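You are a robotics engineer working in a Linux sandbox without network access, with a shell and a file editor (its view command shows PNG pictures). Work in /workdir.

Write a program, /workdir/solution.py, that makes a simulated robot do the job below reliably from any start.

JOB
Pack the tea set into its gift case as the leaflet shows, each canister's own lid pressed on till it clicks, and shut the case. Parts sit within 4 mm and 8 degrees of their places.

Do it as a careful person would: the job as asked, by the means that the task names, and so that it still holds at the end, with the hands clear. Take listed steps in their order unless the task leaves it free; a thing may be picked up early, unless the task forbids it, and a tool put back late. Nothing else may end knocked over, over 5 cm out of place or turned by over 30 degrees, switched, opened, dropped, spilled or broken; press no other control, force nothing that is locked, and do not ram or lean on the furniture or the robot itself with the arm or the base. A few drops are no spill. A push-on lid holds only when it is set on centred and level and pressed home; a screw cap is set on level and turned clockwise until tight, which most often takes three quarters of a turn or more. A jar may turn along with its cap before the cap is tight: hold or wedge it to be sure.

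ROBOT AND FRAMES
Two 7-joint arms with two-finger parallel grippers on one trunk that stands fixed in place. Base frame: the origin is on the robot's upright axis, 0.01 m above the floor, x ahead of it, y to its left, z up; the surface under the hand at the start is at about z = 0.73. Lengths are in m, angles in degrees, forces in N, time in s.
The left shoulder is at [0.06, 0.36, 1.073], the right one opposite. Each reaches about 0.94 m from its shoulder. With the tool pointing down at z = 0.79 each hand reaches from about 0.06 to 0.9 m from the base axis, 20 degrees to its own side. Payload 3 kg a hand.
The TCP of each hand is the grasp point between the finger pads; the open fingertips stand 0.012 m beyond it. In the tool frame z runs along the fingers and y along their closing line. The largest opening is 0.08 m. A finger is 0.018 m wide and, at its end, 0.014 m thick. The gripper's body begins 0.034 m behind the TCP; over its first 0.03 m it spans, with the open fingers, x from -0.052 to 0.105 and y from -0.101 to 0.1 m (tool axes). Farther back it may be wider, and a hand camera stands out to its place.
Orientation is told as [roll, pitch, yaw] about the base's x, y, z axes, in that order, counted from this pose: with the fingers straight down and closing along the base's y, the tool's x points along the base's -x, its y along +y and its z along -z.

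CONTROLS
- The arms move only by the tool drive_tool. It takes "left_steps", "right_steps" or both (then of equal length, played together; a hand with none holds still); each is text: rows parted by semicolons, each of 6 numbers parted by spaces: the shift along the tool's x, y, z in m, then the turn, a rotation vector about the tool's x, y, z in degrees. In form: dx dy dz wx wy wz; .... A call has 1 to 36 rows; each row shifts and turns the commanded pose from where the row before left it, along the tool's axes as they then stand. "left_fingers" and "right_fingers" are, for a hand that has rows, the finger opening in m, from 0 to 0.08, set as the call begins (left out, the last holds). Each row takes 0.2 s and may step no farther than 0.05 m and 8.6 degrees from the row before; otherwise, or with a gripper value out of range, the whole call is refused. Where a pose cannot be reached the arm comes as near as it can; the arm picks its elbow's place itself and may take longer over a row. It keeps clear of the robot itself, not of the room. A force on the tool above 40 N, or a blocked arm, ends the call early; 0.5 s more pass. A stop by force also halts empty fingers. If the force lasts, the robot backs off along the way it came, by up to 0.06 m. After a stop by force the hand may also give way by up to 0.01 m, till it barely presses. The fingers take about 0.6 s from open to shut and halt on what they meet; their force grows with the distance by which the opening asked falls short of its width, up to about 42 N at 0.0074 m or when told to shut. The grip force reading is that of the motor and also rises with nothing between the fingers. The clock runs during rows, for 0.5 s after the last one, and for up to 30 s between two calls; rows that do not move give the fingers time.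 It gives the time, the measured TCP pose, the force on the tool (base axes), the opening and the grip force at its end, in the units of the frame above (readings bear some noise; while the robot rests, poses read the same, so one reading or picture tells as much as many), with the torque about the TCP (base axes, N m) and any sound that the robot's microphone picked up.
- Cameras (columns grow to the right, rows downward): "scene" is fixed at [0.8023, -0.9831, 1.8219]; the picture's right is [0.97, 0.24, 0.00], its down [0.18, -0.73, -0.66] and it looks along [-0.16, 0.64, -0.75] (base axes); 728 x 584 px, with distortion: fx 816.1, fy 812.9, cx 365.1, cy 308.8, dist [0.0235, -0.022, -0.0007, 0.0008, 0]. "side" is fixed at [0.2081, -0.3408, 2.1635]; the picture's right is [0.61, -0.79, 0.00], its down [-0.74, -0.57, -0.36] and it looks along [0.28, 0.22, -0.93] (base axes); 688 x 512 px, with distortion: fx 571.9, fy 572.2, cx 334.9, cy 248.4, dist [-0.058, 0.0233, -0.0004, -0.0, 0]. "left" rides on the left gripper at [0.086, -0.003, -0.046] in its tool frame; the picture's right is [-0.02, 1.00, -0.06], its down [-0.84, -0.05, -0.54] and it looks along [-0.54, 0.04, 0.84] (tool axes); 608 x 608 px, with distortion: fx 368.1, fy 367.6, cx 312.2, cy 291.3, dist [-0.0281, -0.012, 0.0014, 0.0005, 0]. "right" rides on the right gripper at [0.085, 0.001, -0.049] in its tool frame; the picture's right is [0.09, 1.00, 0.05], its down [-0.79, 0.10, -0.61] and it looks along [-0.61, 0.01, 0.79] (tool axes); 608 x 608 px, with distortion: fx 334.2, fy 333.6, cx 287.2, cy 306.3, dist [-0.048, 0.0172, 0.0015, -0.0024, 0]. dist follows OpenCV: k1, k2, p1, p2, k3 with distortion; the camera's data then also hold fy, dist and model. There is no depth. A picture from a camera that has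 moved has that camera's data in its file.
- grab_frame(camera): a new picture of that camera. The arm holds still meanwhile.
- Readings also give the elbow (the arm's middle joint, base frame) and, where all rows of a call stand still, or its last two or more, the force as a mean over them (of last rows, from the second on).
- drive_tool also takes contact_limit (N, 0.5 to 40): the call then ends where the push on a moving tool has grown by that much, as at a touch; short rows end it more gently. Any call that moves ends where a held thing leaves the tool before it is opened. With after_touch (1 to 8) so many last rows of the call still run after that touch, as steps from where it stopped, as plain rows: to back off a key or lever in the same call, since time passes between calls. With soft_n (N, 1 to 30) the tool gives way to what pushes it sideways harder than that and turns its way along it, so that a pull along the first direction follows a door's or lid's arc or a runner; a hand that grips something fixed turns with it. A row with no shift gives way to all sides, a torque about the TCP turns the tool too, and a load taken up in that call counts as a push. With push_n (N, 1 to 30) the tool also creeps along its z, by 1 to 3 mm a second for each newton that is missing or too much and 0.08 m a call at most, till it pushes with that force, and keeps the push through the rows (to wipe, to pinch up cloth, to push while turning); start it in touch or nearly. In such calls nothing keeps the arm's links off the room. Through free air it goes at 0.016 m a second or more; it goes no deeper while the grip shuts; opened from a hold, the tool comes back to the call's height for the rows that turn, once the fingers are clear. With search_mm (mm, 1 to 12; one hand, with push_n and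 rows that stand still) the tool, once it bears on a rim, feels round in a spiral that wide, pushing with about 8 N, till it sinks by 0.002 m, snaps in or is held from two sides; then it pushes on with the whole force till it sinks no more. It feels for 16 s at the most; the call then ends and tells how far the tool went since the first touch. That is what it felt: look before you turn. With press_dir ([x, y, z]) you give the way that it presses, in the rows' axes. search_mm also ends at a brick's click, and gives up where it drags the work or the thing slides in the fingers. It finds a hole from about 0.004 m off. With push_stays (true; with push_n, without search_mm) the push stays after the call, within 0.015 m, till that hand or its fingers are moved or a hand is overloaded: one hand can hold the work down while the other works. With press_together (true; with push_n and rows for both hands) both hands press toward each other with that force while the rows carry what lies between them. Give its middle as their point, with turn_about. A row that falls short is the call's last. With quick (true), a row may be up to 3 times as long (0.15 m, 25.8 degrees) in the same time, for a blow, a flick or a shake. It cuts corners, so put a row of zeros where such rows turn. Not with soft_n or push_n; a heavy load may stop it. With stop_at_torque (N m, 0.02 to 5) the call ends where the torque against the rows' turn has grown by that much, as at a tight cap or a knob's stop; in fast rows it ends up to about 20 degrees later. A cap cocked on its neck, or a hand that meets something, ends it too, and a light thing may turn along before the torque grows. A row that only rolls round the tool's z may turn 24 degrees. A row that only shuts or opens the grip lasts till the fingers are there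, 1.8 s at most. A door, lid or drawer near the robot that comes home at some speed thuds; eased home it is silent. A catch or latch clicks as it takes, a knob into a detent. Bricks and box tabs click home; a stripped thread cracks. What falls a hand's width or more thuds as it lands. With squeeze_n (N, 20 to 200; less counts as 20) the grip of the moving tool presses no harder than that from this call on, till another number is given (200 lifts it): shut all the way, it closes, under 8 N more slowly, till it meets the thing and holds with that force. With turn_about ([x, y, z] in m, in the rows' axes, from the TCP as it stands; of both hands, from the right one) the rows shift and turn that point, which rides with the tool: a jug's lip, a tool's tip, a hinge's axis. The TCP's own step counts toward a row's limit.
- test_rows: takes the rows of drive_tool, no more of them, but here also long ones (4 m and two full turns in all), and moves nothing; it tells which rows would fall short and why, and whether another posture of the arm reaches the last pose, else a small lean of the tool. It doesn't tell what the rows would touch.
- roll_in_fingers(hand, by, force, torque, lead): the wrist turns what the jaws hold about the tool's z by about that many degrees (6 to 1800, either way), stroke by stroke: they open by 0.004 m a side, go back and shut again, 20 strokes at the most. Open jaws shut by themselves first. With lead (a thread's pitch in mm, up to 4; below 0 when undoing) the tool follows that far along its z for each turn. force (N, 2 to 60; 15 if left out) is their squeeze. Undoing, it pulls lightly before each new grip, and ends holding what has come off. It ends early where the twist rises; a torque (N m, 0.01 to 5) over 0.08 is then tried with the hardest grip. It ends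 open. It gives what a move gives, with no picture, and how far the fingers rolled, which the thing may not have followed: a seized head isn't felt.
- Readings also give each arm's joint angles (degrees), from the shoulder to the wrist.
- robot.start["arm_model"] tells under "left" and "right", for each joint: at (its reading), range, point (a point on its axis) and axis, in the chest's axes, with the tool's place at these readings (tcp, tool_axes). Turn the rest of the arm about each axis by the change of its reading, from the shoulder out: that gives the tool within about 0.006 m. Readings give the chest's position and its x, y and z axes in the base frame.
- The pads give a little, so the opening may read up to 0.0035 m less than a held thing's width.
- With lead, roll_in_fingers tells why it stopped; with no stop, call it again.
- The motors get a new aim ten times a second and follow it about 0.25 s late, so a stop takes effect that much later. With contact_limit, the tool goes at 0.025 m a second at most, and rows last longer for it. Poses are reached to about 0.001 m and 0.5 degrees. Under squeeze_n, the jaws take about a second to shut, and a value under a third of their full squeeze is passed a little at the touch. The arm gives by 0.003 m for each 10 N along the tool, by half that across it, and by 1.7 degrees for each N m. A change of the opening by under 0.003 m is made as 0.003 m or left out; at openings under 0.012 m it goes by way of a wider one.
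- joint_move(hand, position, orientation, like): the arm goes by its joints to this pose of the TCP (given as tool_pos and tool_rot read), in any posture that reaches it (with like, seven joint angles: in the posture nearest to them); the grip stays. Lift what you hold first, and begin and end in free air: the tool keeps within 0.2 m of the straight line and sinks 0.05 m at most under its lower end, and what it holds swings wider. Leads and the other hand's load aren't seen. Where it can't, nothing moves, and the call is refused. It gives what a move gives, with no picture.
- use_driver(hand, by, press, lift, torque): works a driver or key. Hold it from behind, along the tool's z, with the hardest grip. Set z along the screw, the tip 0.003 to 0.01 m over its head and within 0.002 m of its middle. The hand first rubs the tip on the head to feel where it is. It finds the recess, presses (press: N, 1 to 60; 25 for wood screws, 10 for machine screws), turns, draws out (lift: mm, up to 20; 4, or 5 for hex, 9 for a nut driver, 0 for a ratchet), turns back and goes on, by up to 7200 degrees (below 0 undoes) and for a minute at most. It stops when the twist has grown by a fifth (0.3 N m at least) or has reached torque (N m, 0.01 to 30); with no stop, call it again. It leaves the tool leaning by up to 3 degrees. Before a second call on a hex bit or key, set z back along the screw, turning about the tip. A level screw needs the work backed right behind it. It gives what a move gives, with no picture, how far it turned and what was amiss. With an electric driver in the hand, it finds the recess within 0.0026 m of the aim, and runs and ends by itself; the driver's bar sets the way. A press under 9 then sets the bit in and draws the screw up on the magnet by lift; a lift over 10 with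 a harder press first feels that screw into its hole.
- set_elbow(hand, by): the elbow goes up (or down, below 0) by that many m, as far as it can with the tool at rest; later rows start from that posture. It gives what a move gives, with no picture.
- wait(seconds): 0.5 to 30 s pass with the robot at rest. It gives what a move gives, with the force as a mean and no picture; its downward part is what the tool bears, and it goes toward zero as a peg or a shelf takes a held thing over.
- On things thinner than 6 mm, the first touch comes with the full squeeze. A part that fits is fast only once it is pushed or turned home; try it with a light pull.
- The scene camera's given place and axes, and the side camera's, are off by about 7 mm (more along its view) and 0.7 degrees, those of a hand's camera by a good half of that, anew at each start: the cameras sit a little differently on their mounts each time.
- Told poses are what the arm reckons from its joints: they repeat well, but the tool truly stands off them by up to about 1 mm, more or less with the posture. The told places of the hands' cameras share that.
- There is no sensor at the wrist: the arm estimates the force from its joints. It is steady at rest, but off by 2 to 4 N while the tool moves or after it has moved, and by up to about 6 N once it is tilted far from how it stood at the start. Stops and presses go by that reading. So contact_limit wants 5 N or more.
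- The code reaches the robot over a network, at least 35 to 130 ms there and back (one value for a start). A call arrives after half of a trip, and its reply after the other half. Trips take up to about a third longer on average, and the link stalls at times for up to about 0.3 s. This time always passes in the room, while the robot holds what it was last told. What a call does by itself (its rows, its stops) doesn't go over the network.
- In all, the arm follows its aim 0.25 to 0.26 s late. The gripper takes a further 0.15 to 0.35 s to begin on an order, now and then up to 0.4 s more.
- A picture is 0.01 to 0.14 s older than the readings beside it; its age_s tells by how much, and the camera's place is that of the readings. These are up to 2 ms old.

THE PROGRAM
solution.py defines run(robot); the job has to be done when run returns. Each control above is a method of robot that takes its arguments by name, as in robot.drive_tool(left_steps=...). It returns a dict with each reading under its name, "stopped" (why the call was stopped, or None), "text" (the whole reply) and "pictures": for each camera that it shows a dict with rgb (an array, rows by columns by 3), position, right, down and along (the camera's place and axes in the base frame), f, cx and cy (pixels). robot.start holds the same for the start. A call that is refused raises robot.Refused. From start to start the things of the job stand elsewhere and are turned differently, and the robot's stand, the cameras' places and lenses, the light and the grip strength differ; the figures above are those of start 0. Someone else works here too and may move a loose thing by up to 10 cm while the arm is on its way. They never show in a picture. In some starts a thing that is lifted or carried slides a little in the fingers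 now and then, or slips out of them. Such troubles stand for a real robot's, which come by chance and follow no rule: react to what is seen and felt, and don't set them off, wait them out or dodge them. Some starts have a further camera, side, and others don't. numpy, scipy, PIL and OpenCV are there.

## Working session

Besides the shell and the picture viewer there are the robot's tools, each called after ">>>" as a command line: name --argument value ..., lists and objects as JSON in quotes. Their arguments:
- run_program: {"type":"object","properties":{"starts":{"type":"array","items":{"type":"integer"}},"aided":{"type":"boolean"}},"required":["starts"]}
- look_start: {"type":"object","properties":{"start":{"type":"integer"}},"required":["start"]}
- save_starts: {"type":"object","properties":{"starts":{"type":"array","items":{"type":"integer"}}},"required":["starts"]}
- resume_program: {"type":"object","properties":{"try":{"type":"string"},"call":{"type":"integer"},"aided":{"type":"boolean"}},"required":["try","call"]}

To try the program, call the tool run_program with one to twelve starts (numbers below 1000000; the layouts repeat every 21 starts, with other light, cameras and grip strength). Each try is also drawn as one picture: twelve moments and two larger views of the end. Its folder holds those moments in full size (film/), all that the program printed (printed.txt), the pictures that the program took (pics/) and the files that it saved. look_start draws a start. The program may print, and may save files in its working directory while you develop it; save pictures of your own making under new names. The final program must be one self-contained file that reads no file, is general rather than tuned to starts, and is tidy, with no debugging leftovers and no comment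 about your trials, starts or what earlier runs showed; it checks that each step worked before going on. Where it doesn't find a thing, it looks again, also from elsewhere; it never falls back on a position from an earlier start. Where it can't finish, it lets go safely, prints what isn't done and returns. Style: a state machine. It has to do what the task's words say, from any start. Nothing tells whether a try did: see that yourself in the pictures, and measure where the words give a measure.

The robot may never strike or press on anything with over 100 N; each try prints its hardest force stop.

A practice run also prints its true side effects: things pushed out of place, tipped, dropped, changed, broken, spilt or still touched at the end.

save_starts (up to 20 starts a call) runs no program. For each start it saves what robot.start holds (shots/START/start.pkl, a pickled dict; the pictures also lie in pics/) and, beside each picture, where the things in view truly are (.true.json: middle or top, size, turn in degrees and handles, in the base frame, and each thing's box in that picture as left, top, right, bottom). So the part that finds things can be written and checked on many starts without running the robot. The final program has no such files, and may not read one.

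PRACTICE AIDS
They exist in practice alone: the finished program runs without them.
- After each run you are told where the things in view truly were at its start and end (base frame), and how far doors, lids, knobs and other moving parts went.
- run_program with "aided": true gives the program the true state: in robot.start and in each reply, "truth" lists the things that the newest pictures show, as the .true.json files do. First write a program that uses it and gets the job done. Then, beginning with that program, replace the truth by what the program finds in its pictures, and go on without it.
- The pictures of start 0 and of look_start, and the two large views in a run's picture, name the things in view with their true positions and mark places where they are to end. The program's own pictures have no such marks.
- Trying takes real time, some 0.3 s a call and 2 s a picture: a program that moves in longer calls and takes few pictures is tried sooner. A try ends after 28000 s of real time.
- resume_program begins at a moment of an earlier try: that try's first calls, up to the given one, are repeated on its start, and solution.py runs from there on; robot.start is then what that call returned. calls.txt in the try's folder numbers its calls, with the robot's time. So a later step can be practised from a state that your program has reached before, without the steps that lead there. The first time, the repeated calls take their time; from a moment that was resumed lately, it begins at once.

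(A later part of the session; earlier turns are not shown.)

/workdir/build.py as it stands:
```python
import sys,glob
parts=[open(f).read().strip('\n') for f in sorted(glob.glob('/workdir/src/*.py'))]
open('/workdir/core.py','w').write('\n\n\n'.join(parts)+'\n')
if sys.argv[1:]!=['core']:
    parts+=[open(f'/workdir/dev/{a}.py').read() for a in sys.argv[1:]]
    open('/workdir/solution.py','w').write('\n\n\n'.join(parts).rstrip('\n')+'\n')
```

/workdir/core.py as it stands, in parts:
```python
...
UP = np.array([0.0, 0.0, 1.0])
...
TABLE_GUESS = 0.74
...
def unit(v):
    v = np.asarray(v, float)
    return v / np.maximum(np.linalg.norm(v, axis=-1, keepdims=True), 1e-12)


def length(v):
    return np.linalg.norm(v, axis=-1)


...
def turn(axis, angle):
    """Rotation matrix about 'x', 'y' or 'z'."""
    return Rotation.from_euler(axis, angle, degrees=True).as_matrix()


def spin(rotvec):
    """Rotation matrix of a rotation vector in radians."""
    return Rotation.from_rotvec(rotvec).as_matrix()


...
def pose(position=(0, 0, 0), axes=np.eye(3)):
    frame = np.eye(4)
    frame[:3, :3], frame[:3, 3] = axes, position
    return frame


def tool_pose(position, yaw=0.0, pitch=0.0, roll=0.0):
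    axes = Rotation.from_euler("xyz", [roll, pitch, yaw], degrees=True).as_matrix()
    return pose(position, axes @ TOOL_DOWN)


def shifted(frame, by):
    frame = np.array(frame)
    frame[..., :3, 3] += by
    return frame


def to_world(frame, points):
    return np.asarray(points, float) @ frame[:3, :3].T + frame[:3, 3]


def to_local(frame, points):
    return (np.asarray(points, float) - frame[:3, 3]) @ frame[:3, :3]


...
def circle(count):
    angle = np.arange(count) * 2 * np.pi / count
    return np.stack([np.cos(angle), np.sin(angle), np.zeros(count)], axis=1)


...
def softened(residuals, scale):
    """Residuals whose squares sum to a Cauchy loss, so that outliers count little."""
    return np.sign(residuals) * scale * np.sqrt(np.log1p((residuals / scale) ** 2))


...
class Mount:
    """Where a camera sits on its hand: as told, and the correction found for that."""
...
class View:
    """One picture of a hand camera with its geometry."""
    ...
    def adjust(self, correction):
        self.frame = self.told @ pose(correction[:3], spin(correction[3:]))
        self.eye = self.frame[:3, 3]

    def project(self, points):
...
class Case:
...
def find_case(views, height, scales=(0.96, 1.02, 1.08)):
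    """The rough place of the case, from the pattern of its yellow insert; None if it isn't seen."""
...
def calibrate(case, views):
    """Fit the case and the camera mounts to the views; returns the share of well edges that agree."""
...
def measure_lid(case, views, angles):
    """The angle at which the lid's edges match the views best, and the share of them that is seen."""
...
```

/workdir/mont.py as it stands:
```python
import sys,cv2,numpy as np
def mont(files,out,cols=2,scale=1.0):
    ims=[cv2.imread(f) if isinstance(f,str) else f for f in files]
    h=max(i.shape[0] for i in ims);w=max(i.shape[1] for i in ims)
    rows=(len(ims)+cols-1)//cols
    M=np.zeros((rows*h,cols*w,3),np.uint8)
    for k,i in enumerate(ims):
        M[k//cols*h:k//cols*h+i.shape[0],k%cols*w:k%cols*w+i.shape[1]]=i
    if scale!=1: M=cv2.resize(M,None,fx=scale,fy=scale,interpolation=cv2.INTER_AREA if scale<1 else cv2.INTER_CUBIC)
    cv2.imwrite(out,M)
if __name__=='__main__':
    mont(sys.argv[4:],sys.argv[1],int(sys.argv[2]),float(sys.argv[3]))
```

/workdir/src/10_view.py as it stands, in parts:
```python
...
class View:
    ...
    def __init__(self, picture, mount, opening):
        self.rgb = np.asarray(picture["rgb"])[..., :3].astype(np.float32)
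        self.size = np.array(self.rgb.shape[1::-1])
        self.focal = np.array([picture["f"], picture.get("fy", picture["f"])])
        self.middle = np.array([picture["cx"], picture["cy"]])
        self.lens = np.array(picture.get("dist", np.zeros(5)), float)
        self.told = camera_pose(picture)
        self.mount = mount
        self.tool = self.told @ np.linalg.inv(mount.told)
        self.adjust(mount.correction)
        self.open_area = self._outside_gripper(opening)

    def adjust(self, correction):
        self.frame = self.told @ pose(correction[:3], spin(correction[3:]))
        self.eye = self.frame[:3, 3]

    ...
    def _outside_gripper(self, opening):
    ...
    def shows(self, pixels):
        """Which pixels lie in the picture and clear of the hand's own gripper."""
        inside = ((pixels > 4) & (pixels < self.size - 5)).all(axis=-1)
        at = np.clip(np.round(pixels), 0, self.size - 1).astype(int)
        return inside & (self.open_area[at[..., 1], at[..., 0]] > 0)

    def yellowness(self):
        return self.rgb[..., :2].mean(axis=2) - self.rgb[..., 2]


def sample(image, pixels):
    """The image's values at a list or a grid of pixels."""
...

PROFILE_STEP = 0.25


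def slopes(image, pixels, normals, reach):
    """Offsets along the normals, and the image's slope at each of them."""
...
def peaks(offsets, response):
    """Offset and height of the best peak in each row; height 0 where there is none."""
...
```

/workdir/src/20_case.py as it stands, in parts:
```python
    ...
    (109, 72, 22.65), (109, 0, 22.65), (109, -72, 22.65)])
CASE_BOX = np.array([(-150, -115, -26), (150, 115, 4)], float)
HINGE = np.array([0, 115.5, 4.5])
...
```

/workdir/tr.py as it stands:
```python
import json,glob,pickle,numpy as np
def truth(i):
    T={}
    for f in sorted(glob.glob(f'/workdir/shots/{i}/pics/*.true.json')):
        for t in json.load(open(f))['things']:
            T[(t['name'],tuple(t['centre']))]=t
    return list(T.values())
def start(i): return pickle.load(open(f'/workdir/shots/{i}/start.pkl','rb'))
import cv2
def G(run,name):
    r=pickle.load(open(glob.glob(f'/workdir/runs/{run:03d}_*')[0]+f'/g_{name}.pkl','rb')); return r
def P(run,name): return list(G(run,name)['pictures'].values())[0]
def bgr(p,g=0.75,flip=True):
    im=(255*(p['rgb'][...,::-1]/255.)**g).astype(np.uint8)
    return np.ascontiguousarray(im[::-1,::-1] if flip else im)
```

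>>> run_program --starts '[24,6,33,11]' --aided true

```text
start 24: the program ran to its end; ended at 260 s after 164 calls; force stops 0; side effects: none; picture: runs/008_start24/film.png
truly, at the start (base frame, m): wooden gift case middle [0.609, 0.138, 0.762], turned -73.0 degrees; small clay teapot middle [0.573, 0.443, 0.769], turned -116.0 degrees; small clay lid middle [0.578, -0.294, 0.758], turned 114.0 degrees; green serving beaker middle [0.412, -0.076, 0.773], turned -99.0 degrees; tea strainer middle [0.702, -0.173, 0.759], turned -67.0 degrees; white tasting cup middle [0.773, 0.423, 0.766], turned 76.0 degrees; white tasting cup middle [0.717, 0.36, 0.766], turned 94.0 degrees; white tasting cup middle [0.536, 0.565, 0.766], turned -56.0 degrees; green tasting cup middle [0.367, 0.018, 0.766], turned 117.0 degrees; green tasting cup middle [0.735, 0.491, 0.766], turned -37.0 degrees; green tasting cup middle [0.365, 0.112, 0.766], turned 98.0 degrees; red tea canister middle [0.845, 0.081, 0.775], turned 153.0 degrees; black tea canister middle [0.63, 0.603, 0.775], turned -1.0 degrees; blue tea canister middle [0.453, -0.218, 0.775], turned 140.0 degrees; red canister lid middle [0.343, 0.496, 0.754], turned 42.0 degrees; black canister lid middle [0.552, -0.183, 0.754], turned 80.0 degrees
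truly, at the end (base frame, m): wooden gift case middle [0.609, 0.138, 0.762], turned -73.0 degrees; small clay teapot middle [0.573, 0.443, 0.769], turned -116.0 degrees; small clay lid middle [0.578, -0.294, 0.758], turned 114.0 degrees; green serving beaker middle [0.412, -0.076, 0.773], turned -99.0 degrees; tea strainer middle [0.702, -0.173, 0.759], turned -67.0 degrees; white tasting cup middle [0.773, 0.423, 0.766], turned 76.0 degrees; white tasting cup middle [0.717, 0.36, 0.766], turned 94.0 degrees; white tasting cup middle [0.536, 0.565, 0.766], turned -56.0 degrees; green tasting cup middle [0.367, 0.018, 0.766], turned 117.0 degrees; green tasting cup middle [0.735, 0.491, 0.766], turned -37.0 degrees; green tasting cup middle [0.365, 0.112, 0.766], turned 98.0 degrees; red tea canister middle [0.845, 0.081, 0.775], turned 153.0 degrees; black tea canister middle [0.63, 0.603, 0.775], turned -1.0 degrees; blue tea canister middle [0.453, -0.218, 0.775], turned 140.0 degrees; red canister lid middle [0.343, 0.496, 0.754], turned 42.0 degrees; black canister lid middle [0.552, -0.183, 0.754], turned 80.0 degrees

start 6: the program ran to its end; ended at 216 s after 140 calls; force stops 0; side effects: none; picture: runs/008_start6/film.png
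truly, at the start (base frame, m): wooden gift case middle [0.538, 0.008, 0.765], turned 155.0 degrees; small clay teapot middle [0.429, 0.246, 0.772], turned -159.0 degrees; small clay lid middle [0.603, 0.363, 0.761], turned -28.0 degrees; green serving beaker middle [0.377, -0.198, 0.776], turned 139.0 degrees; tea strainer middle [0.397, -0.341, 0.762], turned 70.0 degrees; white tasting cup middle [0.815, 0.06, 0.769], turned 74.0 degrees; white tasting cup middle [0.931, -0.176, 0.769], turned 37.0 degrees; white tasting cup middle [0.78, -0.052, 0.769], turned 46.0 degrees; green tasting cup middle [0.784, 0.387, 0.769], turned 26.0 degrees; green tasting cup middle [0.624, 0.217, 0.769], turned -46.0 degrees; green tasting cup middle [0.511, 0.351, 0.769], turned 57.0 degrees; red tea canister middle [0.751, 0.21, 0.778], turned -122.0 degrees; black tea canister middle [0.618, -0.336, 0.778], turned -53.0 degrees; blue tea canister middle [0.767, -0.136, 0.778], turned 37.0 degrees; red canister lid middle [0.73, -0.246, 0.757], turned -82.0 degrees; black canister lid middle [0.69, -0.38, 0.757], turned -155.0 degrees
truly, at the end (base frame, m): wooden gift case middle [0.538, 0.008, 0.765], turned 155.0 degrees; small clay teapot middle [0.429, 0.246, 0.772], turned -159.0 degrees; small clay lid middle [0.603, 0.363, 0.761], turned -28.0 degrees; green serving beaker middle [0.377, -0.198, 0.776], turned 139.0 degrees; tea strainer middle [0.397, -0.341, 0.762], turned 70.0 degrees; white tasting cup middle [0.815, 0.06, 0.769], turned 74.0 degrees; white tasting cup middle [0.931, -0.176, 0.769], turned 37.0 degrees; white tasting cup middle [0.78, -0.052, 0.769], turned 46.0 degrees; green tasting cup middle [0.784, 0.387, 0.769], turned 26.0 degrees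; green tasting cup middle [0.624, 0.217, 0.769], turned -46.0 degrees; green tasting cup middle [0.511, 0.351, 0.769], turned 57.0 degrees; red tea canister middle [0.751, 0.21, 0.778], turned -122.0 degrees; black tea canister middle [0.618, -0.336, 0.778], turned -53.0 degrees; blue tea canister middle [0.767, -0.136, 0.778], turned 37.0 degrees; red canister lid middle [0.73, -0.246, 0.757], turned -82.0 degrees; black canister lid middle [0.69, -0.38, 0.757], turned -155.0 degrees

start 33: the program ran to its end; ended at 237 s after 136 calls; force stops 0; side effects: none; picture: runs/008_start33/film.png
truly, at the start (base frame, m): wooden gift case middle [0.788, -0.151, 0.751], turned 85.0 degrees; small clay teapot middle [0.49, 0.203, 0.758], turned 25.0 degrees; small clay lid middle [0.741, -0.388, 0.747], turned 154.0 degrees; green serving beaker middle [0.401, -0.272, 0.761], turned -70.0 degrees; tea strainer middle [0.809, 0.241, 0.748], turned 36.0 degrees; white tasting cup middle [0.387, -0.176, 0.755], turned -19.0 degrees; white tasting cup middle [0.664, 0.129, 0.755], turned 52.0 degrees; white tasting cup middle [0.673, 0.283, 0.755], turned -111.0 degrees; green tasting cup middle [0.553, 0.006, 0.755], turned -155.0 degrees; green tasting cup middle [0.558, -0.257, 0.755], turned 75.0 degrees; green tasting cup middle [0.745, 0.089, 0.755], turned -50.0 degrees; red tea canister middle [0.539, -0.14, 0.763], turned 101.0 degrees; black tea canister middle [0.376, -0.002, 0.763], turned -174.0 degrees; blue tea canister middle [0.731, -0.485, 0.763], turned -148.0 degrees; red canister lid middle [0.415, -0.361, 0.743], turned 113.0 degrees; black canister lid middle [0.544, 0.318, 0.743], turned -81.0 degrees
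truly, at the end (base frame, m): wooden gift case middle [0.788, -0.151, 0.751], turned 85.0 degrees; small clay teapot middle [0.49, 0.203, 0.758], turned 25.0 degrees; small clay lid middle [0.741, -0.388, 0.747], turned 154.0 degrees; green serving beaker middle [0.401, -0.272, 0.761], turned -70.0 degrees; tea strainer middle [0.809, 0.241, 0.748], turned 36.0 degrees; white tasting cup middle [0.387, -0.176, 0.755], turned -19.0 degrees; white tasting cup middle [0.664, 0.129, 0.755], turned 52.0 degrees; white tasting cup middle [0.673, 0.283, 0.755], turned -111.0 degrees; green tasting cup middle [0.553, 0.006, 0.755], turned -155.0 degrees; green tasting cup middle [0.558, -0.257, 0.755], turned 75.0 degrees; green tasting cup middle [0.745, 0.089, 0.755], turned -50.0 degrees; red tea canister middle [0.539, -0.14, 0.763], turned 101.0 degrees; black tea canister middle [0.376, -0.002, 0.763], turned -174.0 degrees; blue tea canister middle [0.731, -0.485, 0.763], turned -148.0 degrees; red canister lid middle [0.415, -0.361, 0.743], turned 113.0 degrees; black canister lid middle [0.544, 0.318, 0.743], turned -81.0 degrees

start 11: the program ran to its end; ended at 183 s after 126 calls; force stops 0; side effects: none; picture: runs/008_start11/film.png
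truly, at the start (base frame, m): wooden gift case middle [0.538, 0.291, 0.765], turned -8.0 degrees; small clay teapot middle [0.583, 0.783, 0.772], turned -94.0 degrees; small clay lid middle [0.48, 0.021, 0.761], turned 42.0 degrees; green serving beaker middle [0.848, 0.249, 0.776], turned -158.0 degrees; tea strainer middle [0.668, 0.604, 0.762], turned -65.0 degrees; white tasting cup middle [0.543, 0.564, 0.769], turned -162.0 degrees; white tasting cup middle [0.823, 0.348, 0.769], turned -171.0 degrees; white tasting cup middle [0.755, 0.486, 0.769], turned -62.0 degrees; green tasting cup middle [0.85, 0.44, 0.769], turned -112.0 degrees; green tasting cup middle [0.547, 0.097, 0.769], turned 0.0 degrees; green tasting cup middle [0.275, 0.532, 0.769], turned -130.0 degrees; red tea canister middle [0.662, 0.06, 0.778], turned 168.0 degrees; black tea canister middle [0.926, 0.258, 0.778], turned 148.0 degrees; blue tea canister middle [0.604, -0.081, 0.778], turned -12.0 degrees; red canister lid middle [0.773, -0.039, 0.757], turned 22.0 degrees; black canister lid middle [0.8, 0.082, 0.757], turned -85.0 degrees
truly, at the end (base frame, m): wooden gift case middle [0.538, 0.291, 0.765], turned -8.0 degrees; small clay teapot middle [0.583, 0.783, 0.772], turned -94.0 degrees; small clay lid middle [0.48, 0.021, 0.761], turned 42.0 degrees; green serving beaker middle [0.848, 0.249, 0.776], turned -158.0 degrees; tea strainer middle [0.668, 0.604, 0.762], turned -65.0 degrees; white tasting cup middle [0.543, 0.564, 0.769], turned -162.0 degrees; white tasting cup middle [0.823, 0.348, 0.769], turned -171.0 degrees; white tasting cup middle [0.755, 0.486, 0.769], turned -62.0 degrees; green tasting cup middle [0.85, 0.44, 0.769], turned -112.0 degrees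; green tasting cup middle [0.547, 0.097, 0.769], turned 0.0 degrees; green tasting cup middle [0.275, 0.532, 0.769], turned -130.0 degrees; red tea canister middle [0.662, 0.06, 0.778], turned 168.0 degrees; black tea canister middle [0.926, 0.258, 0.778], turned 148.0 degrees; blue tea canister middle [0.604, -0.081, 0.778], turned -12.0 degrees; red canister lid middle [0.773, -0.039, 0.757], turned 22.0 degrees; black canister lid middle [0.8, 0.082, 0.757], turned -85.0 degrees
```

```bash
cd /workdir; cat runs/008_start24/out.txt; grep -v closeup runs/008_start{6,33,11}/out.txt | cut -c1-300; ls runs/008_start24/pics | grep png | head -20 | xargs; grep grab runs/008_start24/calls.txt | head -14 | cut -d' ' -f1 | xargs
```

```text
[ 0.605       0.135       0.766      -1.25663706  1.02      ] -72.0
closeup 67 small clay teapot -42
closeup 71 small clay teapot 0
closeup 75 white tasting cup -42
closeup 79 green tasting cup -42
closeup 83 green tasting cup 0
closeup 87 black tea canister -42
closeup 91 black tea canister 0
closeup 95 red canister lid -42
closeup 99 red canister lid 0
closeup 117 small clay lid -42
closeup 121 small clay lid 0
closeup 125 green serving beaker -42
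closeup 129 green serving beaker 0
closeup 133 tea strainer -42
closeup 137 tea strainer 0
closeup 141 green tasting cup -42
closeup 145 green tasting cup 0
closeup 149 blue tea canister -42
closeup 153 blue tea canister 0
closeup 157 black canister lid -42
closeup 161 black canister lid 0
runs/008_start6/out.txt:[0.535      0.01       0.766      2.72271363 1.02      ] 156.0
runs/008_start33/out.txt:[ 0.79       -0.15        0.766       1.46607657  0.96      ] 84.0
runs/008_start11/out.txt:[ 0.535       0.295       0.766      -0.15707963  1.02      ] -9.0
runs/008_start11/out.txt:refused it found no way there; nothing moved
runs/008_start11/out.txt:refused it found no way there; nothing moved
000_left.png 000_right.png 000_scene.png 000_side.png 001_left.png 002_right.png 012_left.png 016_left.png 019_left.png 023_left.png 027_left.png 030_left.png 036_right.png 040_right.png 043_right.png 047_right.png 051_right.png 054_right.png 061_left.png 066_left.png
1 2 11 14 17 20 23 26 31 34 37 40 43 46
```

```bash
cd /workdir; rm -f view/*.png
cat > ld.py <<'E'
import glob,pickle,cv2,numpy as np,os
from core import *
from mont import mont
import tr
np.set_printoptions(precision=4,suppress=True,linewidth=170)
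def load(d):
    d='/workdir/runs/'+d; log=pickle.load(open(d+'/log.pkl','rb'))
    fs=sorted([f for f in glob.glob(d+'/pics/*.png') if not os.path.basename(f).startswith('000_')],key=lambda f:int(os.path.basename(f).split('_')[0]))
    k=0
    for name,kw,r in log[1:]:
        if name=='grab_frame':
            if k<len(fs): r['pictures'][kw['camera']]['file']=fs[k]
            k+=1
    return log
def pic(p): return dict(p,rgb=cv2.imread(p['file'])[...,::-1])
def views(d,only=None):
    log=load(d); out={}; M={}; last=log[0][2]
    for n,(name,kw,r) in enumerate(log):
        if name=='grab_frame':
            c=kw['camera']
            if c not in('left','right'): continue
            p=r['pictures'][c]
            if c not in M:
                a=last[c+'_tool_rot']; M[c]=Mount(p,tool_pose(last[c+'_tool_pos'],*a[::-1])); M[c].name=c
            elif only is None or n in only: out[n]=View(pic(p),M[c],last[c+'_opening'])
        elif isinstance(r,dict) and 'time' in r: last=r
    return out,M,log
def show(a,g=0.7): return np.ascontiguousarray((255*(np.clip(a[...,::-1],0,255)/255.)**g).astype(np.uint8))
def plane(v,o,ex,ey,xr,yr,res=0.25,grid=10,g=0.6):
    import geo0
    class W: warp=staticmethod(lambda X: cv2.remap(v.rgb.astype(np.uint8),v.project(X).astype(np.float32),None,cv2.INTER_CUBIC))
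    return geo0.plane(W,o,ex,ey,xr,yr,res,grid,g)
def setup8(s):
    d=f'008_start{s}'; V,M,log=views(d)
    cl={int(l.split()[1]):(' '.join(l.split()[2:-1]),int(l.split()[-1])) for l in open(f'runs/{d}/out.txt') if l.startswith('closeup')}
    cal=[v for n,v in V.items() if n not in cl]
    f=f'runs/{d}/cal.pkl'
    if not os.path.exists(f):
        import time; t=time.time()
        case=find_case(cal[:12],TABLE_GUESS+0.026); case.lid_angle=102
        a=calibrate(case,cal); case.lid_angle,sc=measure_lid(case,cal,np.arange(85,120,.25))
        print(s,len(cal),a,case.state,case.yaw,case.table,case.lid_angle,sc,[m.correction*1e3 for m in M.values()],time.time()-t,log[0][2]['truth'][0])
        pickle.dump((case.state,case.lid_angle,{k:m.correction for k,m in M.items()}),open(f,'wb'))
    st,la,C=pickle.load(open(f,'rb')); case=Case([0,0,0],0); case.state=st; case.lid_angle=la
    for k in M: M[k].correction=C[k]
    for v in V.values(): v.adjust(v.mount.correction)
    return case,V,cal,cl,log[0][2]['truth']
E
python3 - <<'E'
from ld import *
for s in (24,6,33,11): setup8(s)
E
```

```text
24 19 0.9902858210349337 [ 0.609   0.1373  0.774  -1.2749  1.0275] -73.04893888159194 0.7473074971713041 101.75 0.5891288833873328 [array([ 2.1355,  7.0145,  0.5356,  2.3943,  5.3493, -2.4752]), array([ 0.6485,  1.0789, -3.3532,  3.9574, 10.3513,  5.7583])] 8.959628820419312 {'name': 'wooden gift case', 'centre': [0.609, 0.138, 0.762], 'size': [0.308, 0.236, 0.033], 'yaw': -73.0, 'tilt': 0, 'foot_top_z': [0.745, 0.778]}
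6 20 0.9902156187715165 [0.5373 0.0086 0.7767 2.7067 1.0026] 155.08114689874813 0.7506727920480674 101.25 0.6649735476992545 [array([-2.8447,  1.1431,  0.3491, -1.8548, -8.6515,  6.7664]), array([ 1.2769,  1.9675,  5.8177, -6.091 , -0.332 ,  1.1584])] 8.75639271736145 {'name': 'wooden gift case', 'centre': [0.538, 0.008, 0.765], 'size': [0.301, 0.231, 0.032], 'yaw': 155.0, 'tilt': 0, 'foot_top_z': [0.749, 0.781]}
33 15 0.9903481558083419 [ 0.7872 -0.1495  0.7642  1.4781  0.9578] 84.69168640297748 0.7393415678372842 101.75 0.6480927524796452 [array([ 1.1247, -2.3247, -2.298 ,  4.6858,  4.3373,  4.1484]), array([ 1.9038, -0.4202,  3.4251, -0.1184, -0.2607,  1.1548])] 4.6935179233551025 {'name': 'wooden gift case', 'centre': [0.788, -0.151, 0.751], 'size': [0.288, 0.221, 0.031], 'yaw': 85.0, 'tilt': 0, 'foot_top_z': [0.735, 0.766]}
11 18 0.9918444165621079 [ 0.5386  0.2914  0.7787 -0.1331  1.0174] -7.627744125284679 0.7522810784031593 102.0 0.7110658675905258 [array([-2.715 ,  1.4284,  0.554 , -1.855 ,  0.2657, -5.3232]), array([-1.6   ,  1.9096,  4.3349,  3.1064, -9.3996,  3.3666])] 8.02779483795166 {'name': 'wooden gift case', 'centre': [0.538, 0.291, 0.765], 'size': [0.305, 0.234, 0.033], 'yaw': -8.0, 'tilt': 0, 'foot_top_z': [0.748, 0.781]}
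```

```bash
cd /workdir; sed -i 's/(-150, -115, -26)/(-150, -115, -28)/' src/20_case.py; python3 build.py core; cat > prof.py <<'E'
from ld import *
case,V,cal,cl,T=setup8(24)
ims=[]
for n in (67,117,125,133,141,149,157,95):
    name=cl[n][0]; v=V[n]
    t=min([t for t in T if t['name']==name],key=lambda t:length(v.project(np.array(t['centre']))-[304,240]))
    o=np.array([*t['centre'][:2],case.table]); ex=unit(np.cross(o-v.eye,UP)); s=case.state[4]
    if n==67: ex=turn('z',t['yaw'])[:,0]
    d=v.eye-o; print(name,length(d[:2]),d[2],ex@d)
    ims.append(plane(v,o,ex*s,UP*s,(-70,70) if n==67 else (-35,35),(-15,65),0.16,5))
a=np.hstack([ims[0][:,:874],ims[1][:,:437],ims[2][:,:437]]); b=np.hstack([i[:,:437] for i in ims[3:6]+ims[7:]])
cv2.imwrite('view/a.png',np.vstack([a,b]))
E
python3 prof.py
```

```text
small clay teapot 0.12973342017542638 0.10105480169278724 -0.014832096524331317
small clay lid 0.13772884311952788 0.08222709271941464 -7.861181795056863e-18
green serving beaker 0.13838435174853822 0.09722345949157041 -1.2276425731852312e-18
tea strainer 0.1367486668063239 0.0825291732424881 9.333373941450128e-19
green tasting cup 0.1372982435063325 0.08932106421834585 -1.9097234293815046e-18
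blue tea canister 0.13760064322135934 0.09863415045412882 -8.438847464675671e-19
black canister lid 0.13680972929341878 0.0782295058495347 -7.313246359998293e-20
red canister lid 0.1311482215963907 0.08555188610524089 7.543006558215175e-18
```

View /workdir/view/a.png

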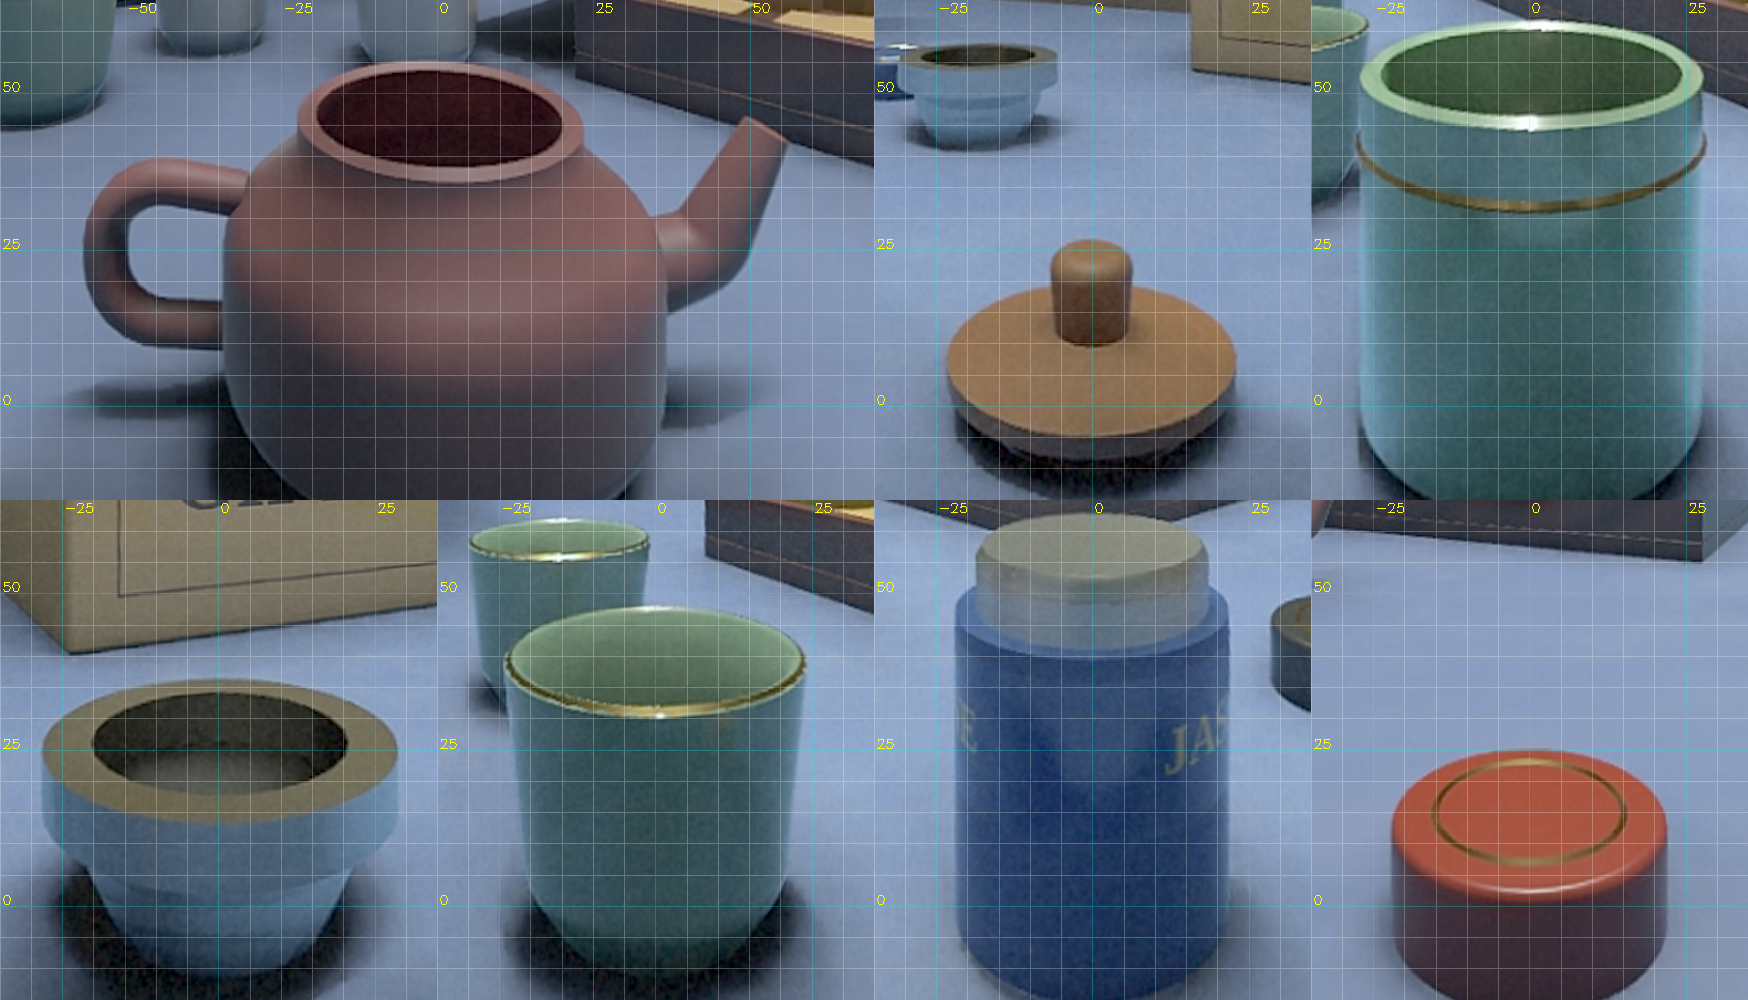

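```bash
cd /workdir; rm -f view/*.png; cat > src/30_parts.py <<'E'
# ---------------------------------------------------------------- the parts
# A part's frame lies in the middle of its foot, with z up and the teapot's spout along x.

class Shape:
    """A turned body.

    profile: rows of radius, height and how clearly an edge shows there, from the foot up.
    tubes: bent rods on the body, as rows of x, z and radius.
    top: the height and radii of the circles by which it is looked for.
    """

    def __init__(self, profile, top, tubes=()):
        self.profile = np.array(profile, float)
        self.top = top
        self.radius, self.height = self.profile[:, :2].max(axis=0)
        self.side = self.profile[:self.profile[:, 1].argmax() + 1]
        rods = [np.linspace(a, b, 5)[1:4] for tube in tubes for a, b in zip(tube, tube[1:])]
        self.rods = np.insert(np.reshape(rods, (-1, 3)), 1, 0, axis=1)
        self.rod_ways = unit(np.repeat(self.rods[2::3, :3] - self.rods[::3, :3], 3, axis=0))

    def radius_at(self, height):
        return np.interp(height, self.side[:, 1], self.side[:, 0], left=-1, right=-1)

    def blocks(self, eye, points, margin):
        """Whether the body, grown by the margin, stands between the eye and each point."""
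        rays = unit(eye - points)
        nearest = ((UP * self.height / 2 - points) * rays).sum(axis=1)
        span = np.hypot(self.radius, self.height / 2)
        steps = np.maximum(nearest[:, None] + np.linspace(-span, span, 28), 1.5)
        way = points[:, None] + rays[:, None] * steps[..., None]
        level = np.clip(way[..., 2], 0, self.height)
        inside = (length(way[..., :2]) < self.radius_at(level) + margin) & (
            np.abs(way[..., 2] - self.height / 2) < self.height / 2 + margin)
        return inside.any(axis=1)

    def outline(self, eye):
        """The edges that show from the eye: points, directions and weights."""
        radius, height, crease = self.profile.T
        ring = circle(48)
        rise, spread = np.diff(height), np.diff(radius)
        offset = spread * (eye[2] - height[:-1]) + rise * radius[:-1]
        facing = rise[:, None] * (ring @ eye) > offset[:, None]
        points, ways, weights = [], [], []
        for k in range(1, len(radius) - 1):
            limb = facing[k - 1] != facing[k]
            weight = np.maximum(limb * (1.0 if height[k] > 4 else 0.3), crease[k] * (facing[k - 1] & facing[k]))
            points.append(ring * radius[k] + UP * height[k])
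            ways.append(np.cross(UP, ring))
            weights.append(weight)
        for k in np.flatnonzero((np.abs(offset) < rise * length(eye[:2])) & (rise > 1.5)):
            count = int(np.ceil(np.hypot(rise[k], spread[k]) * length(unit(eye)[:2]) / 3))
            t = (np.arange(count)[:, None] + 0.5) / count
            for side in (1, -1):
                angle = np.arctan2(eye[1], eye[0]) + side * np.arccos(offset[k] / (rise[k] * length(eye[:2])))
                out = np.array([np.cos(angle), np.sin(angle), 0])
                run = out * spread[k] + UP * rise[k]
                points.append(out * radius[k] + UP * height[k] + t * run)
                ways.append(np.tile(unit(run), (count, 1)))
                weights.append(np.ones(count))
        for side in (1, -1):
            centres = self.rods[:, :3]
            points.append(centres + side * self.rods[:, 3:] * unit(np.cross(self.rod_ways, eye - centres)))
            ways.append(self.rod_ways)
            weights.append(0.7 * (length(np.cross(self.rod_ways, unit(eye - centres))) > 0.5))
        points, ways, weights = np.vstack(points), np.vstack(ways), np.concatenate(weights)
        keep = weights > 0
        keep[keep] = ~self.blocks(eye, points[keep], -0.4)
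        return points[keep], ways[keep], weights[keep]


SHAPES = {
    "teapot": Shape([(0, 0, 0), (24, 0, 0), (28.5, 5, 0), (31.5, 11, 0), (33, 18, 0), (32.7, 25, 0), (30, 32, 0),
                     (26.5, 38, 0), (22, 43.5, 0), (22, 47, 0.6), (19, 47, 1), (0, 47, 0)], (47, (19, 22)),
                    tubes=[[(-33, 33.5, 3.5), (-45, 35.5, 3.5), (-52, 32, 3.5), (-54, 24, 3.5), (-52, 16, 3.5),
                            (-46, 13, 3.5), (-35, 13, 3.5)], [(34, 22, 7), (43, 26, 6), (48, 34, 5.2), (53, 43, 4)]]),
    "clay lid": Shape([(0, 0, 0), (17.5, 0, 0), (17.5, 6, 0), (23, 6, 0), (23, 10, 1), (6, 12, 0), (6.5, 22.5, 0),
                       (5, 24.6, 0), (0, 24.6, 0)], (10, (23,))),
    "beaker": Shape([(0, 0, 0), (25, 0, 0), (26.3, 43, 0), (26.3, 54, 1), (23.2, 54, 1), (0, 54, 0)], (54, (23.2, 26.3))),
    "strainer": Shape([(0, 0, 0), (16, 0, 0), (21.5, 15, 0), (28, 15, 0), (28, 27, 1), (20, 27, 1), (0, 27, 0)],
                      (27, (20, 28))),
    "cup": Shape([(0, 0, 0), (16, 0, 0), (19.5, 7, 0), (23.3, 38, 0), (23.9, 40, 1), (0, 40, 0)], (40, (23.7,))),
    "canister": Shape([(0, 0, 0), (21, 0, 0), (21, 47, 0.4), (18.2, 47, 0), (18.2, 56.5, 0), (17.2, 58, 0.5),
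                       (0, 58, 0)], (57.5, (17.8,))),
    "lid": Shape([(0, 0, 0), (21.8, 0, 0), (21.8, 14.5, 0), (21.2, 15.7, 0.6), (0, 16, 0)], (15.5, (21.5,))),
}


class Part:
    def __init__(self, kind, frame, mm):
        self.kind, self.shape, self.frame, self.mm = kind, SHAPES[kind], frame, mm
        self.colour = None
        self.packed = False

    def __str__(self):
        return f"{self.colour} {self.kind}" if self.colour else self.kind

    @property
    def foot(self):
        return self.frame[:3, 3]

    @property
    def tilt(self):
        return np.degrees(np.arccos(np.clip(self.frame[2, 2], -1, 1)))

    def at(self, points):
        return to_world(self.frame, np.asarray(points, float) * self.mm)

    def local(self, points):
        return to_local(self.frame, points) / self.mm

    def moved(self, frame):
        other = Part(self.kind, frame, self.mm)
        other.colour = self.colour
        return other

    def hides(self, eye, points):
        eye, points = self.local(eye), self.local(points)
        rays = unit(eye - points)
        near = length(np.cross(UP * self.shape.height / 2 - points, rays)) < 65
        hidden = np.zeros(len(points), bool)
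        if near.any():
            hidden[near] = self.shape.blocks(eye, points[near], 1.0)
            to_rods = self.shape.rods[:, :3] - points[near, None]
            hidden[near] |= ((length(np.cross(to_rods, rays[near, None])) < self.shape.rods[:, 3] + 2)
                             & ((to_rods * rays[near, None]).sum(axis=2) > 0)).any(axis=1)
        return hidden

    def edges(self, view, hidden):
        """The part's outline as far as the view shows it, and the share of the whole that this is."""
        points, ways, weights = self.shape.outline(self.local(view.eye))
        points, ways = self.at(points), ways @ self.frame[:3, :3].T
        seen = view.shows(view.project(points))
        if seen.any():
            seen[seen] = ~hidden(view.eye, points[seen])
        return points[seen], ways[seen], weights[seen], weights[seen].sum() / weights.sum()


def outline_scores(part, views, hidden, shifts=np.zeros((1, 3)), blur=0.0):
    """How well the part's outline, moved by each shift, lies on edges of the views (at most 1)."""
    total, count = np.zeros(len(shifts)), 8.0
    for view in views:
        points, ways, weights, share = part.edges(view, hidden)
        if share > 0.15:
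            nx, ny = view.normals(points, ways)[1].T
            field = sample(view.edge_field(blur), view.project(points + shifts[:, None]))
            total += (field[..., 0] * (nx * nx - ny * ny) + field[..., 1] * 2 * nx * ny) @ weights
            count += weights.sum()
    return total / count


def slide_to_outline(part, views, hidden, axes, reach, step):
    """Move the part along two axes to where its outline matches best."""
    steps = np.arange(-reach, reach + step / 2, step)
    shifts = np.array([a * axes[0] + b * axes[1] for a in steps for b in steps])
    pixels = max(step * view.focal[0] / length(view.eye - part.foot) for view in views)
    part.frame = shifted(part.frame, shifts[outline_scores(part, views, hidden, shifts, round(pixels / 2)).argmax()])


def fit_outline(part, views, hidden, freedom, axes=np.eye(3), reaches=(4, 2.5, 1.5)):
    """Fit the part's pose to the edges of the views; returns the share of its outline that agrees.

    freedom: the expected errors along (m) and about (degrees) the axes; 0 holds one fixed.
    """
    start, middle = part.frame, part.at(UP * part.shape.height * 0.7)
    spread = np.concatenate([freedom[:3], np.radians(freedom[3:])])

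    def frame_of(x):
        motion = pose(middle + axes @ (x * spread)[:3], spin(axes @ (x * spread)[3:]))
        return motion @ shifted(start, -middle)

    def misses(x):
        frame = frame_of(x)
        return np.concatenate([((view.project(to_world(frame, local)) - pixels) * normals).sum(axis=1)
                               for view, local, pixels, normals in matches])

    x = np.zeros(6)
    for reach in reaches:
        matches, trust, expected = [], [], 8.0
        for view in views:
            points, ways, weights, share = part.edges(view, hidden)
            if share > 0.15:
                pixels, normals = view.normals(points, ways)
                offsets, slope = slopes(view.lifted, pixels, normals, reach)
                offset, strength = peaks(offsets, length(slope))
                matches.append((view, to_local(part.frame, points), pixels + normals * offset[:, None], normals))
                trust.append(weights * strength ** 2 / (strength ** 2 + view.faint ** 2))
                expected += weights.sum()
        if not matches:
            return 0.0
        trust = np.concatenate(trust)
        x = least_squares(lambda x: np.concatenate([np.sqrt(trust) * softened(misses(x), 0.4 * reach) / 1.5, x]),
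                          x, method="lm", max_nfev=60).x
        part.frame = frame_of(x)
    return trust @ (np.abs(misses(x)) < 1.2) / expected
E
python3 - <<'E'
import re
s=open('/workdir/src/10_view.py').read()
s=s.replace('''        self.open_area = self._outside_gripper(opening)
''','''        self.open_area = self._outside_gripper(opening)
        self.lifted = 16 * np.sqrt(self.rgb + 12)
        self.faint = max(1.5, 2.5 * float(np.median(np.sqrt(gradient_tensor(self.lifted)[1]))))
        self._fields = {}
''')
s=s.replace('''    def yellowness(self):''','''    def edge_field(self, blur=0):
        """Direction and clearness of the edge at each pixel, as in edge_field."""
        if blur not in self._fields:
            self._fields[blur] = (cv2.GaussianBlur(self.edge_field(), (0, 0), blur) if blur
                                  else edge_field(self.lifted, self.faint))
        return self._fields[blur]

    def yellowness(self):''')
s=s.replace('''PROFILE_STEP = 0.25
''','''def gradient_tensor(image):
    """The squared colour gradient at each pixel: as a vector at twice its angle, and its size."""
    smooth = cv2.GaussianBlur(image, (0, 0), 0.7)
    across, down = (cv2.Sobel(smooth, cv2.CV_32F, dx, 1 - dx, scale=1 / 8) for dx in (1, 0))
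    add = np.ones((1, 3), np.float32)
    xx, yy, xy = (cv2.transform(a * b, add) for a, b in ((across, across), (down, down), (across, down)))
    return cv2.merge([xx - yy, 2 * xy]), xx + yy


def edge_field(image, faint):
    """Edge normals at twice their angle, of length near 1 on a clear edge and near 0 beside it."""
    doubled, energy = gradient_tensor(image)
    nearby = cv2.dilate(energy, np.ones((3, 3), np.uint8))
    return doubled / (0.5 * energy + 0.5 * nearby + faint ** 2)[..., None]


PROFILE_STEP = 0.25
''')
open('/workdir/src/10_view.py','w').write(s)
E
python3 build.py core
cat >> ld.py <<'E'
def overlay(p,v,hid,size=290,g=0.55,text=None):
    pts,_,w,_=p.edges(v,hid); al=v.project(p.at(p.shape.outline(p.local(v.eye))[0]))
    c=(al.min(0)+al.max(0))/2; k=size/(np.ptp(al,axis=0).max()*1.25)
    A=np.array([[-k,0,size/2+k*c[0]],[0,-k,size/2+k*c[1]]])
    im=cv2.warpAffine(show(v.rgb,g),A,(size,size),flags=cv2.INTER_CUBIC)
    for u,ww in zip(v.project(pts)@A[:,:2].T+A[:,2],w): cv2.circle(im,tuple(np.round(u*8).astype(int).tolist()),5,(0,255,255) if ww>.65 else (255,0,255),-1,cv2.LINE_AA,3)
    if text: cv2.putText(im,text,(3,14),0,.45,(255,255,255),1)
    return im
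KIND={'teapot':'teapot','clay lid':'clay lid','beaker':'beaker','strainer':'strainer','cup':'cup','tea canister':'canister','canister lid':'lid'}
def true_parts(T,case):
    return [Part([v for k,v in KIND.items() if k in t['name']][0],pose([*t['centre'][:2],case.table],turn('z',t['yaw'])),case.mm) for t in T if 'case' not in t['name']]
def hider(case,parts,me):
    def f(eye,pts):
        h=case.hides(eye,pts)
        for p in parts:
            if p is not me: h|=p.hides(eye,pts)
        return h
    return f
E
cat > prof2.py <<'E'
from ld import *
import sys
ims=[]
for s in map(int,sys.argv[1:]):
    case,V,cal,cl,T=setup8(s); parts=true_parts(T,case); names=[t['name'] for t in T[1:]]
    for n,(name,pp) in cl.items():
        v=V[n]; p=min([p for p,m in zip(parts,names) if m==name],key=lambda p:length(v.project(p.foot)-[304,240]))
        hid=hider(case,parts,p); q=p.moved(p.frame)
        slide_to_outline(q,[v],hid,np.eye(3),0.006,0.001)
        a=fit_outline(q,[v],hid,[.003,.003,.0005,0,0,3]); sc=outline_scores(q,[v],hid)[0]
        ims.append(overlay(q,v,hid,text='%.2f %.2f %s'%(a,sc,((q.foot-p.foot)*1e3).round(1))))
mont(ims[:24],'view/a.png',6)
E
python3 prof2.py 6
```

```text
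(no output)
```

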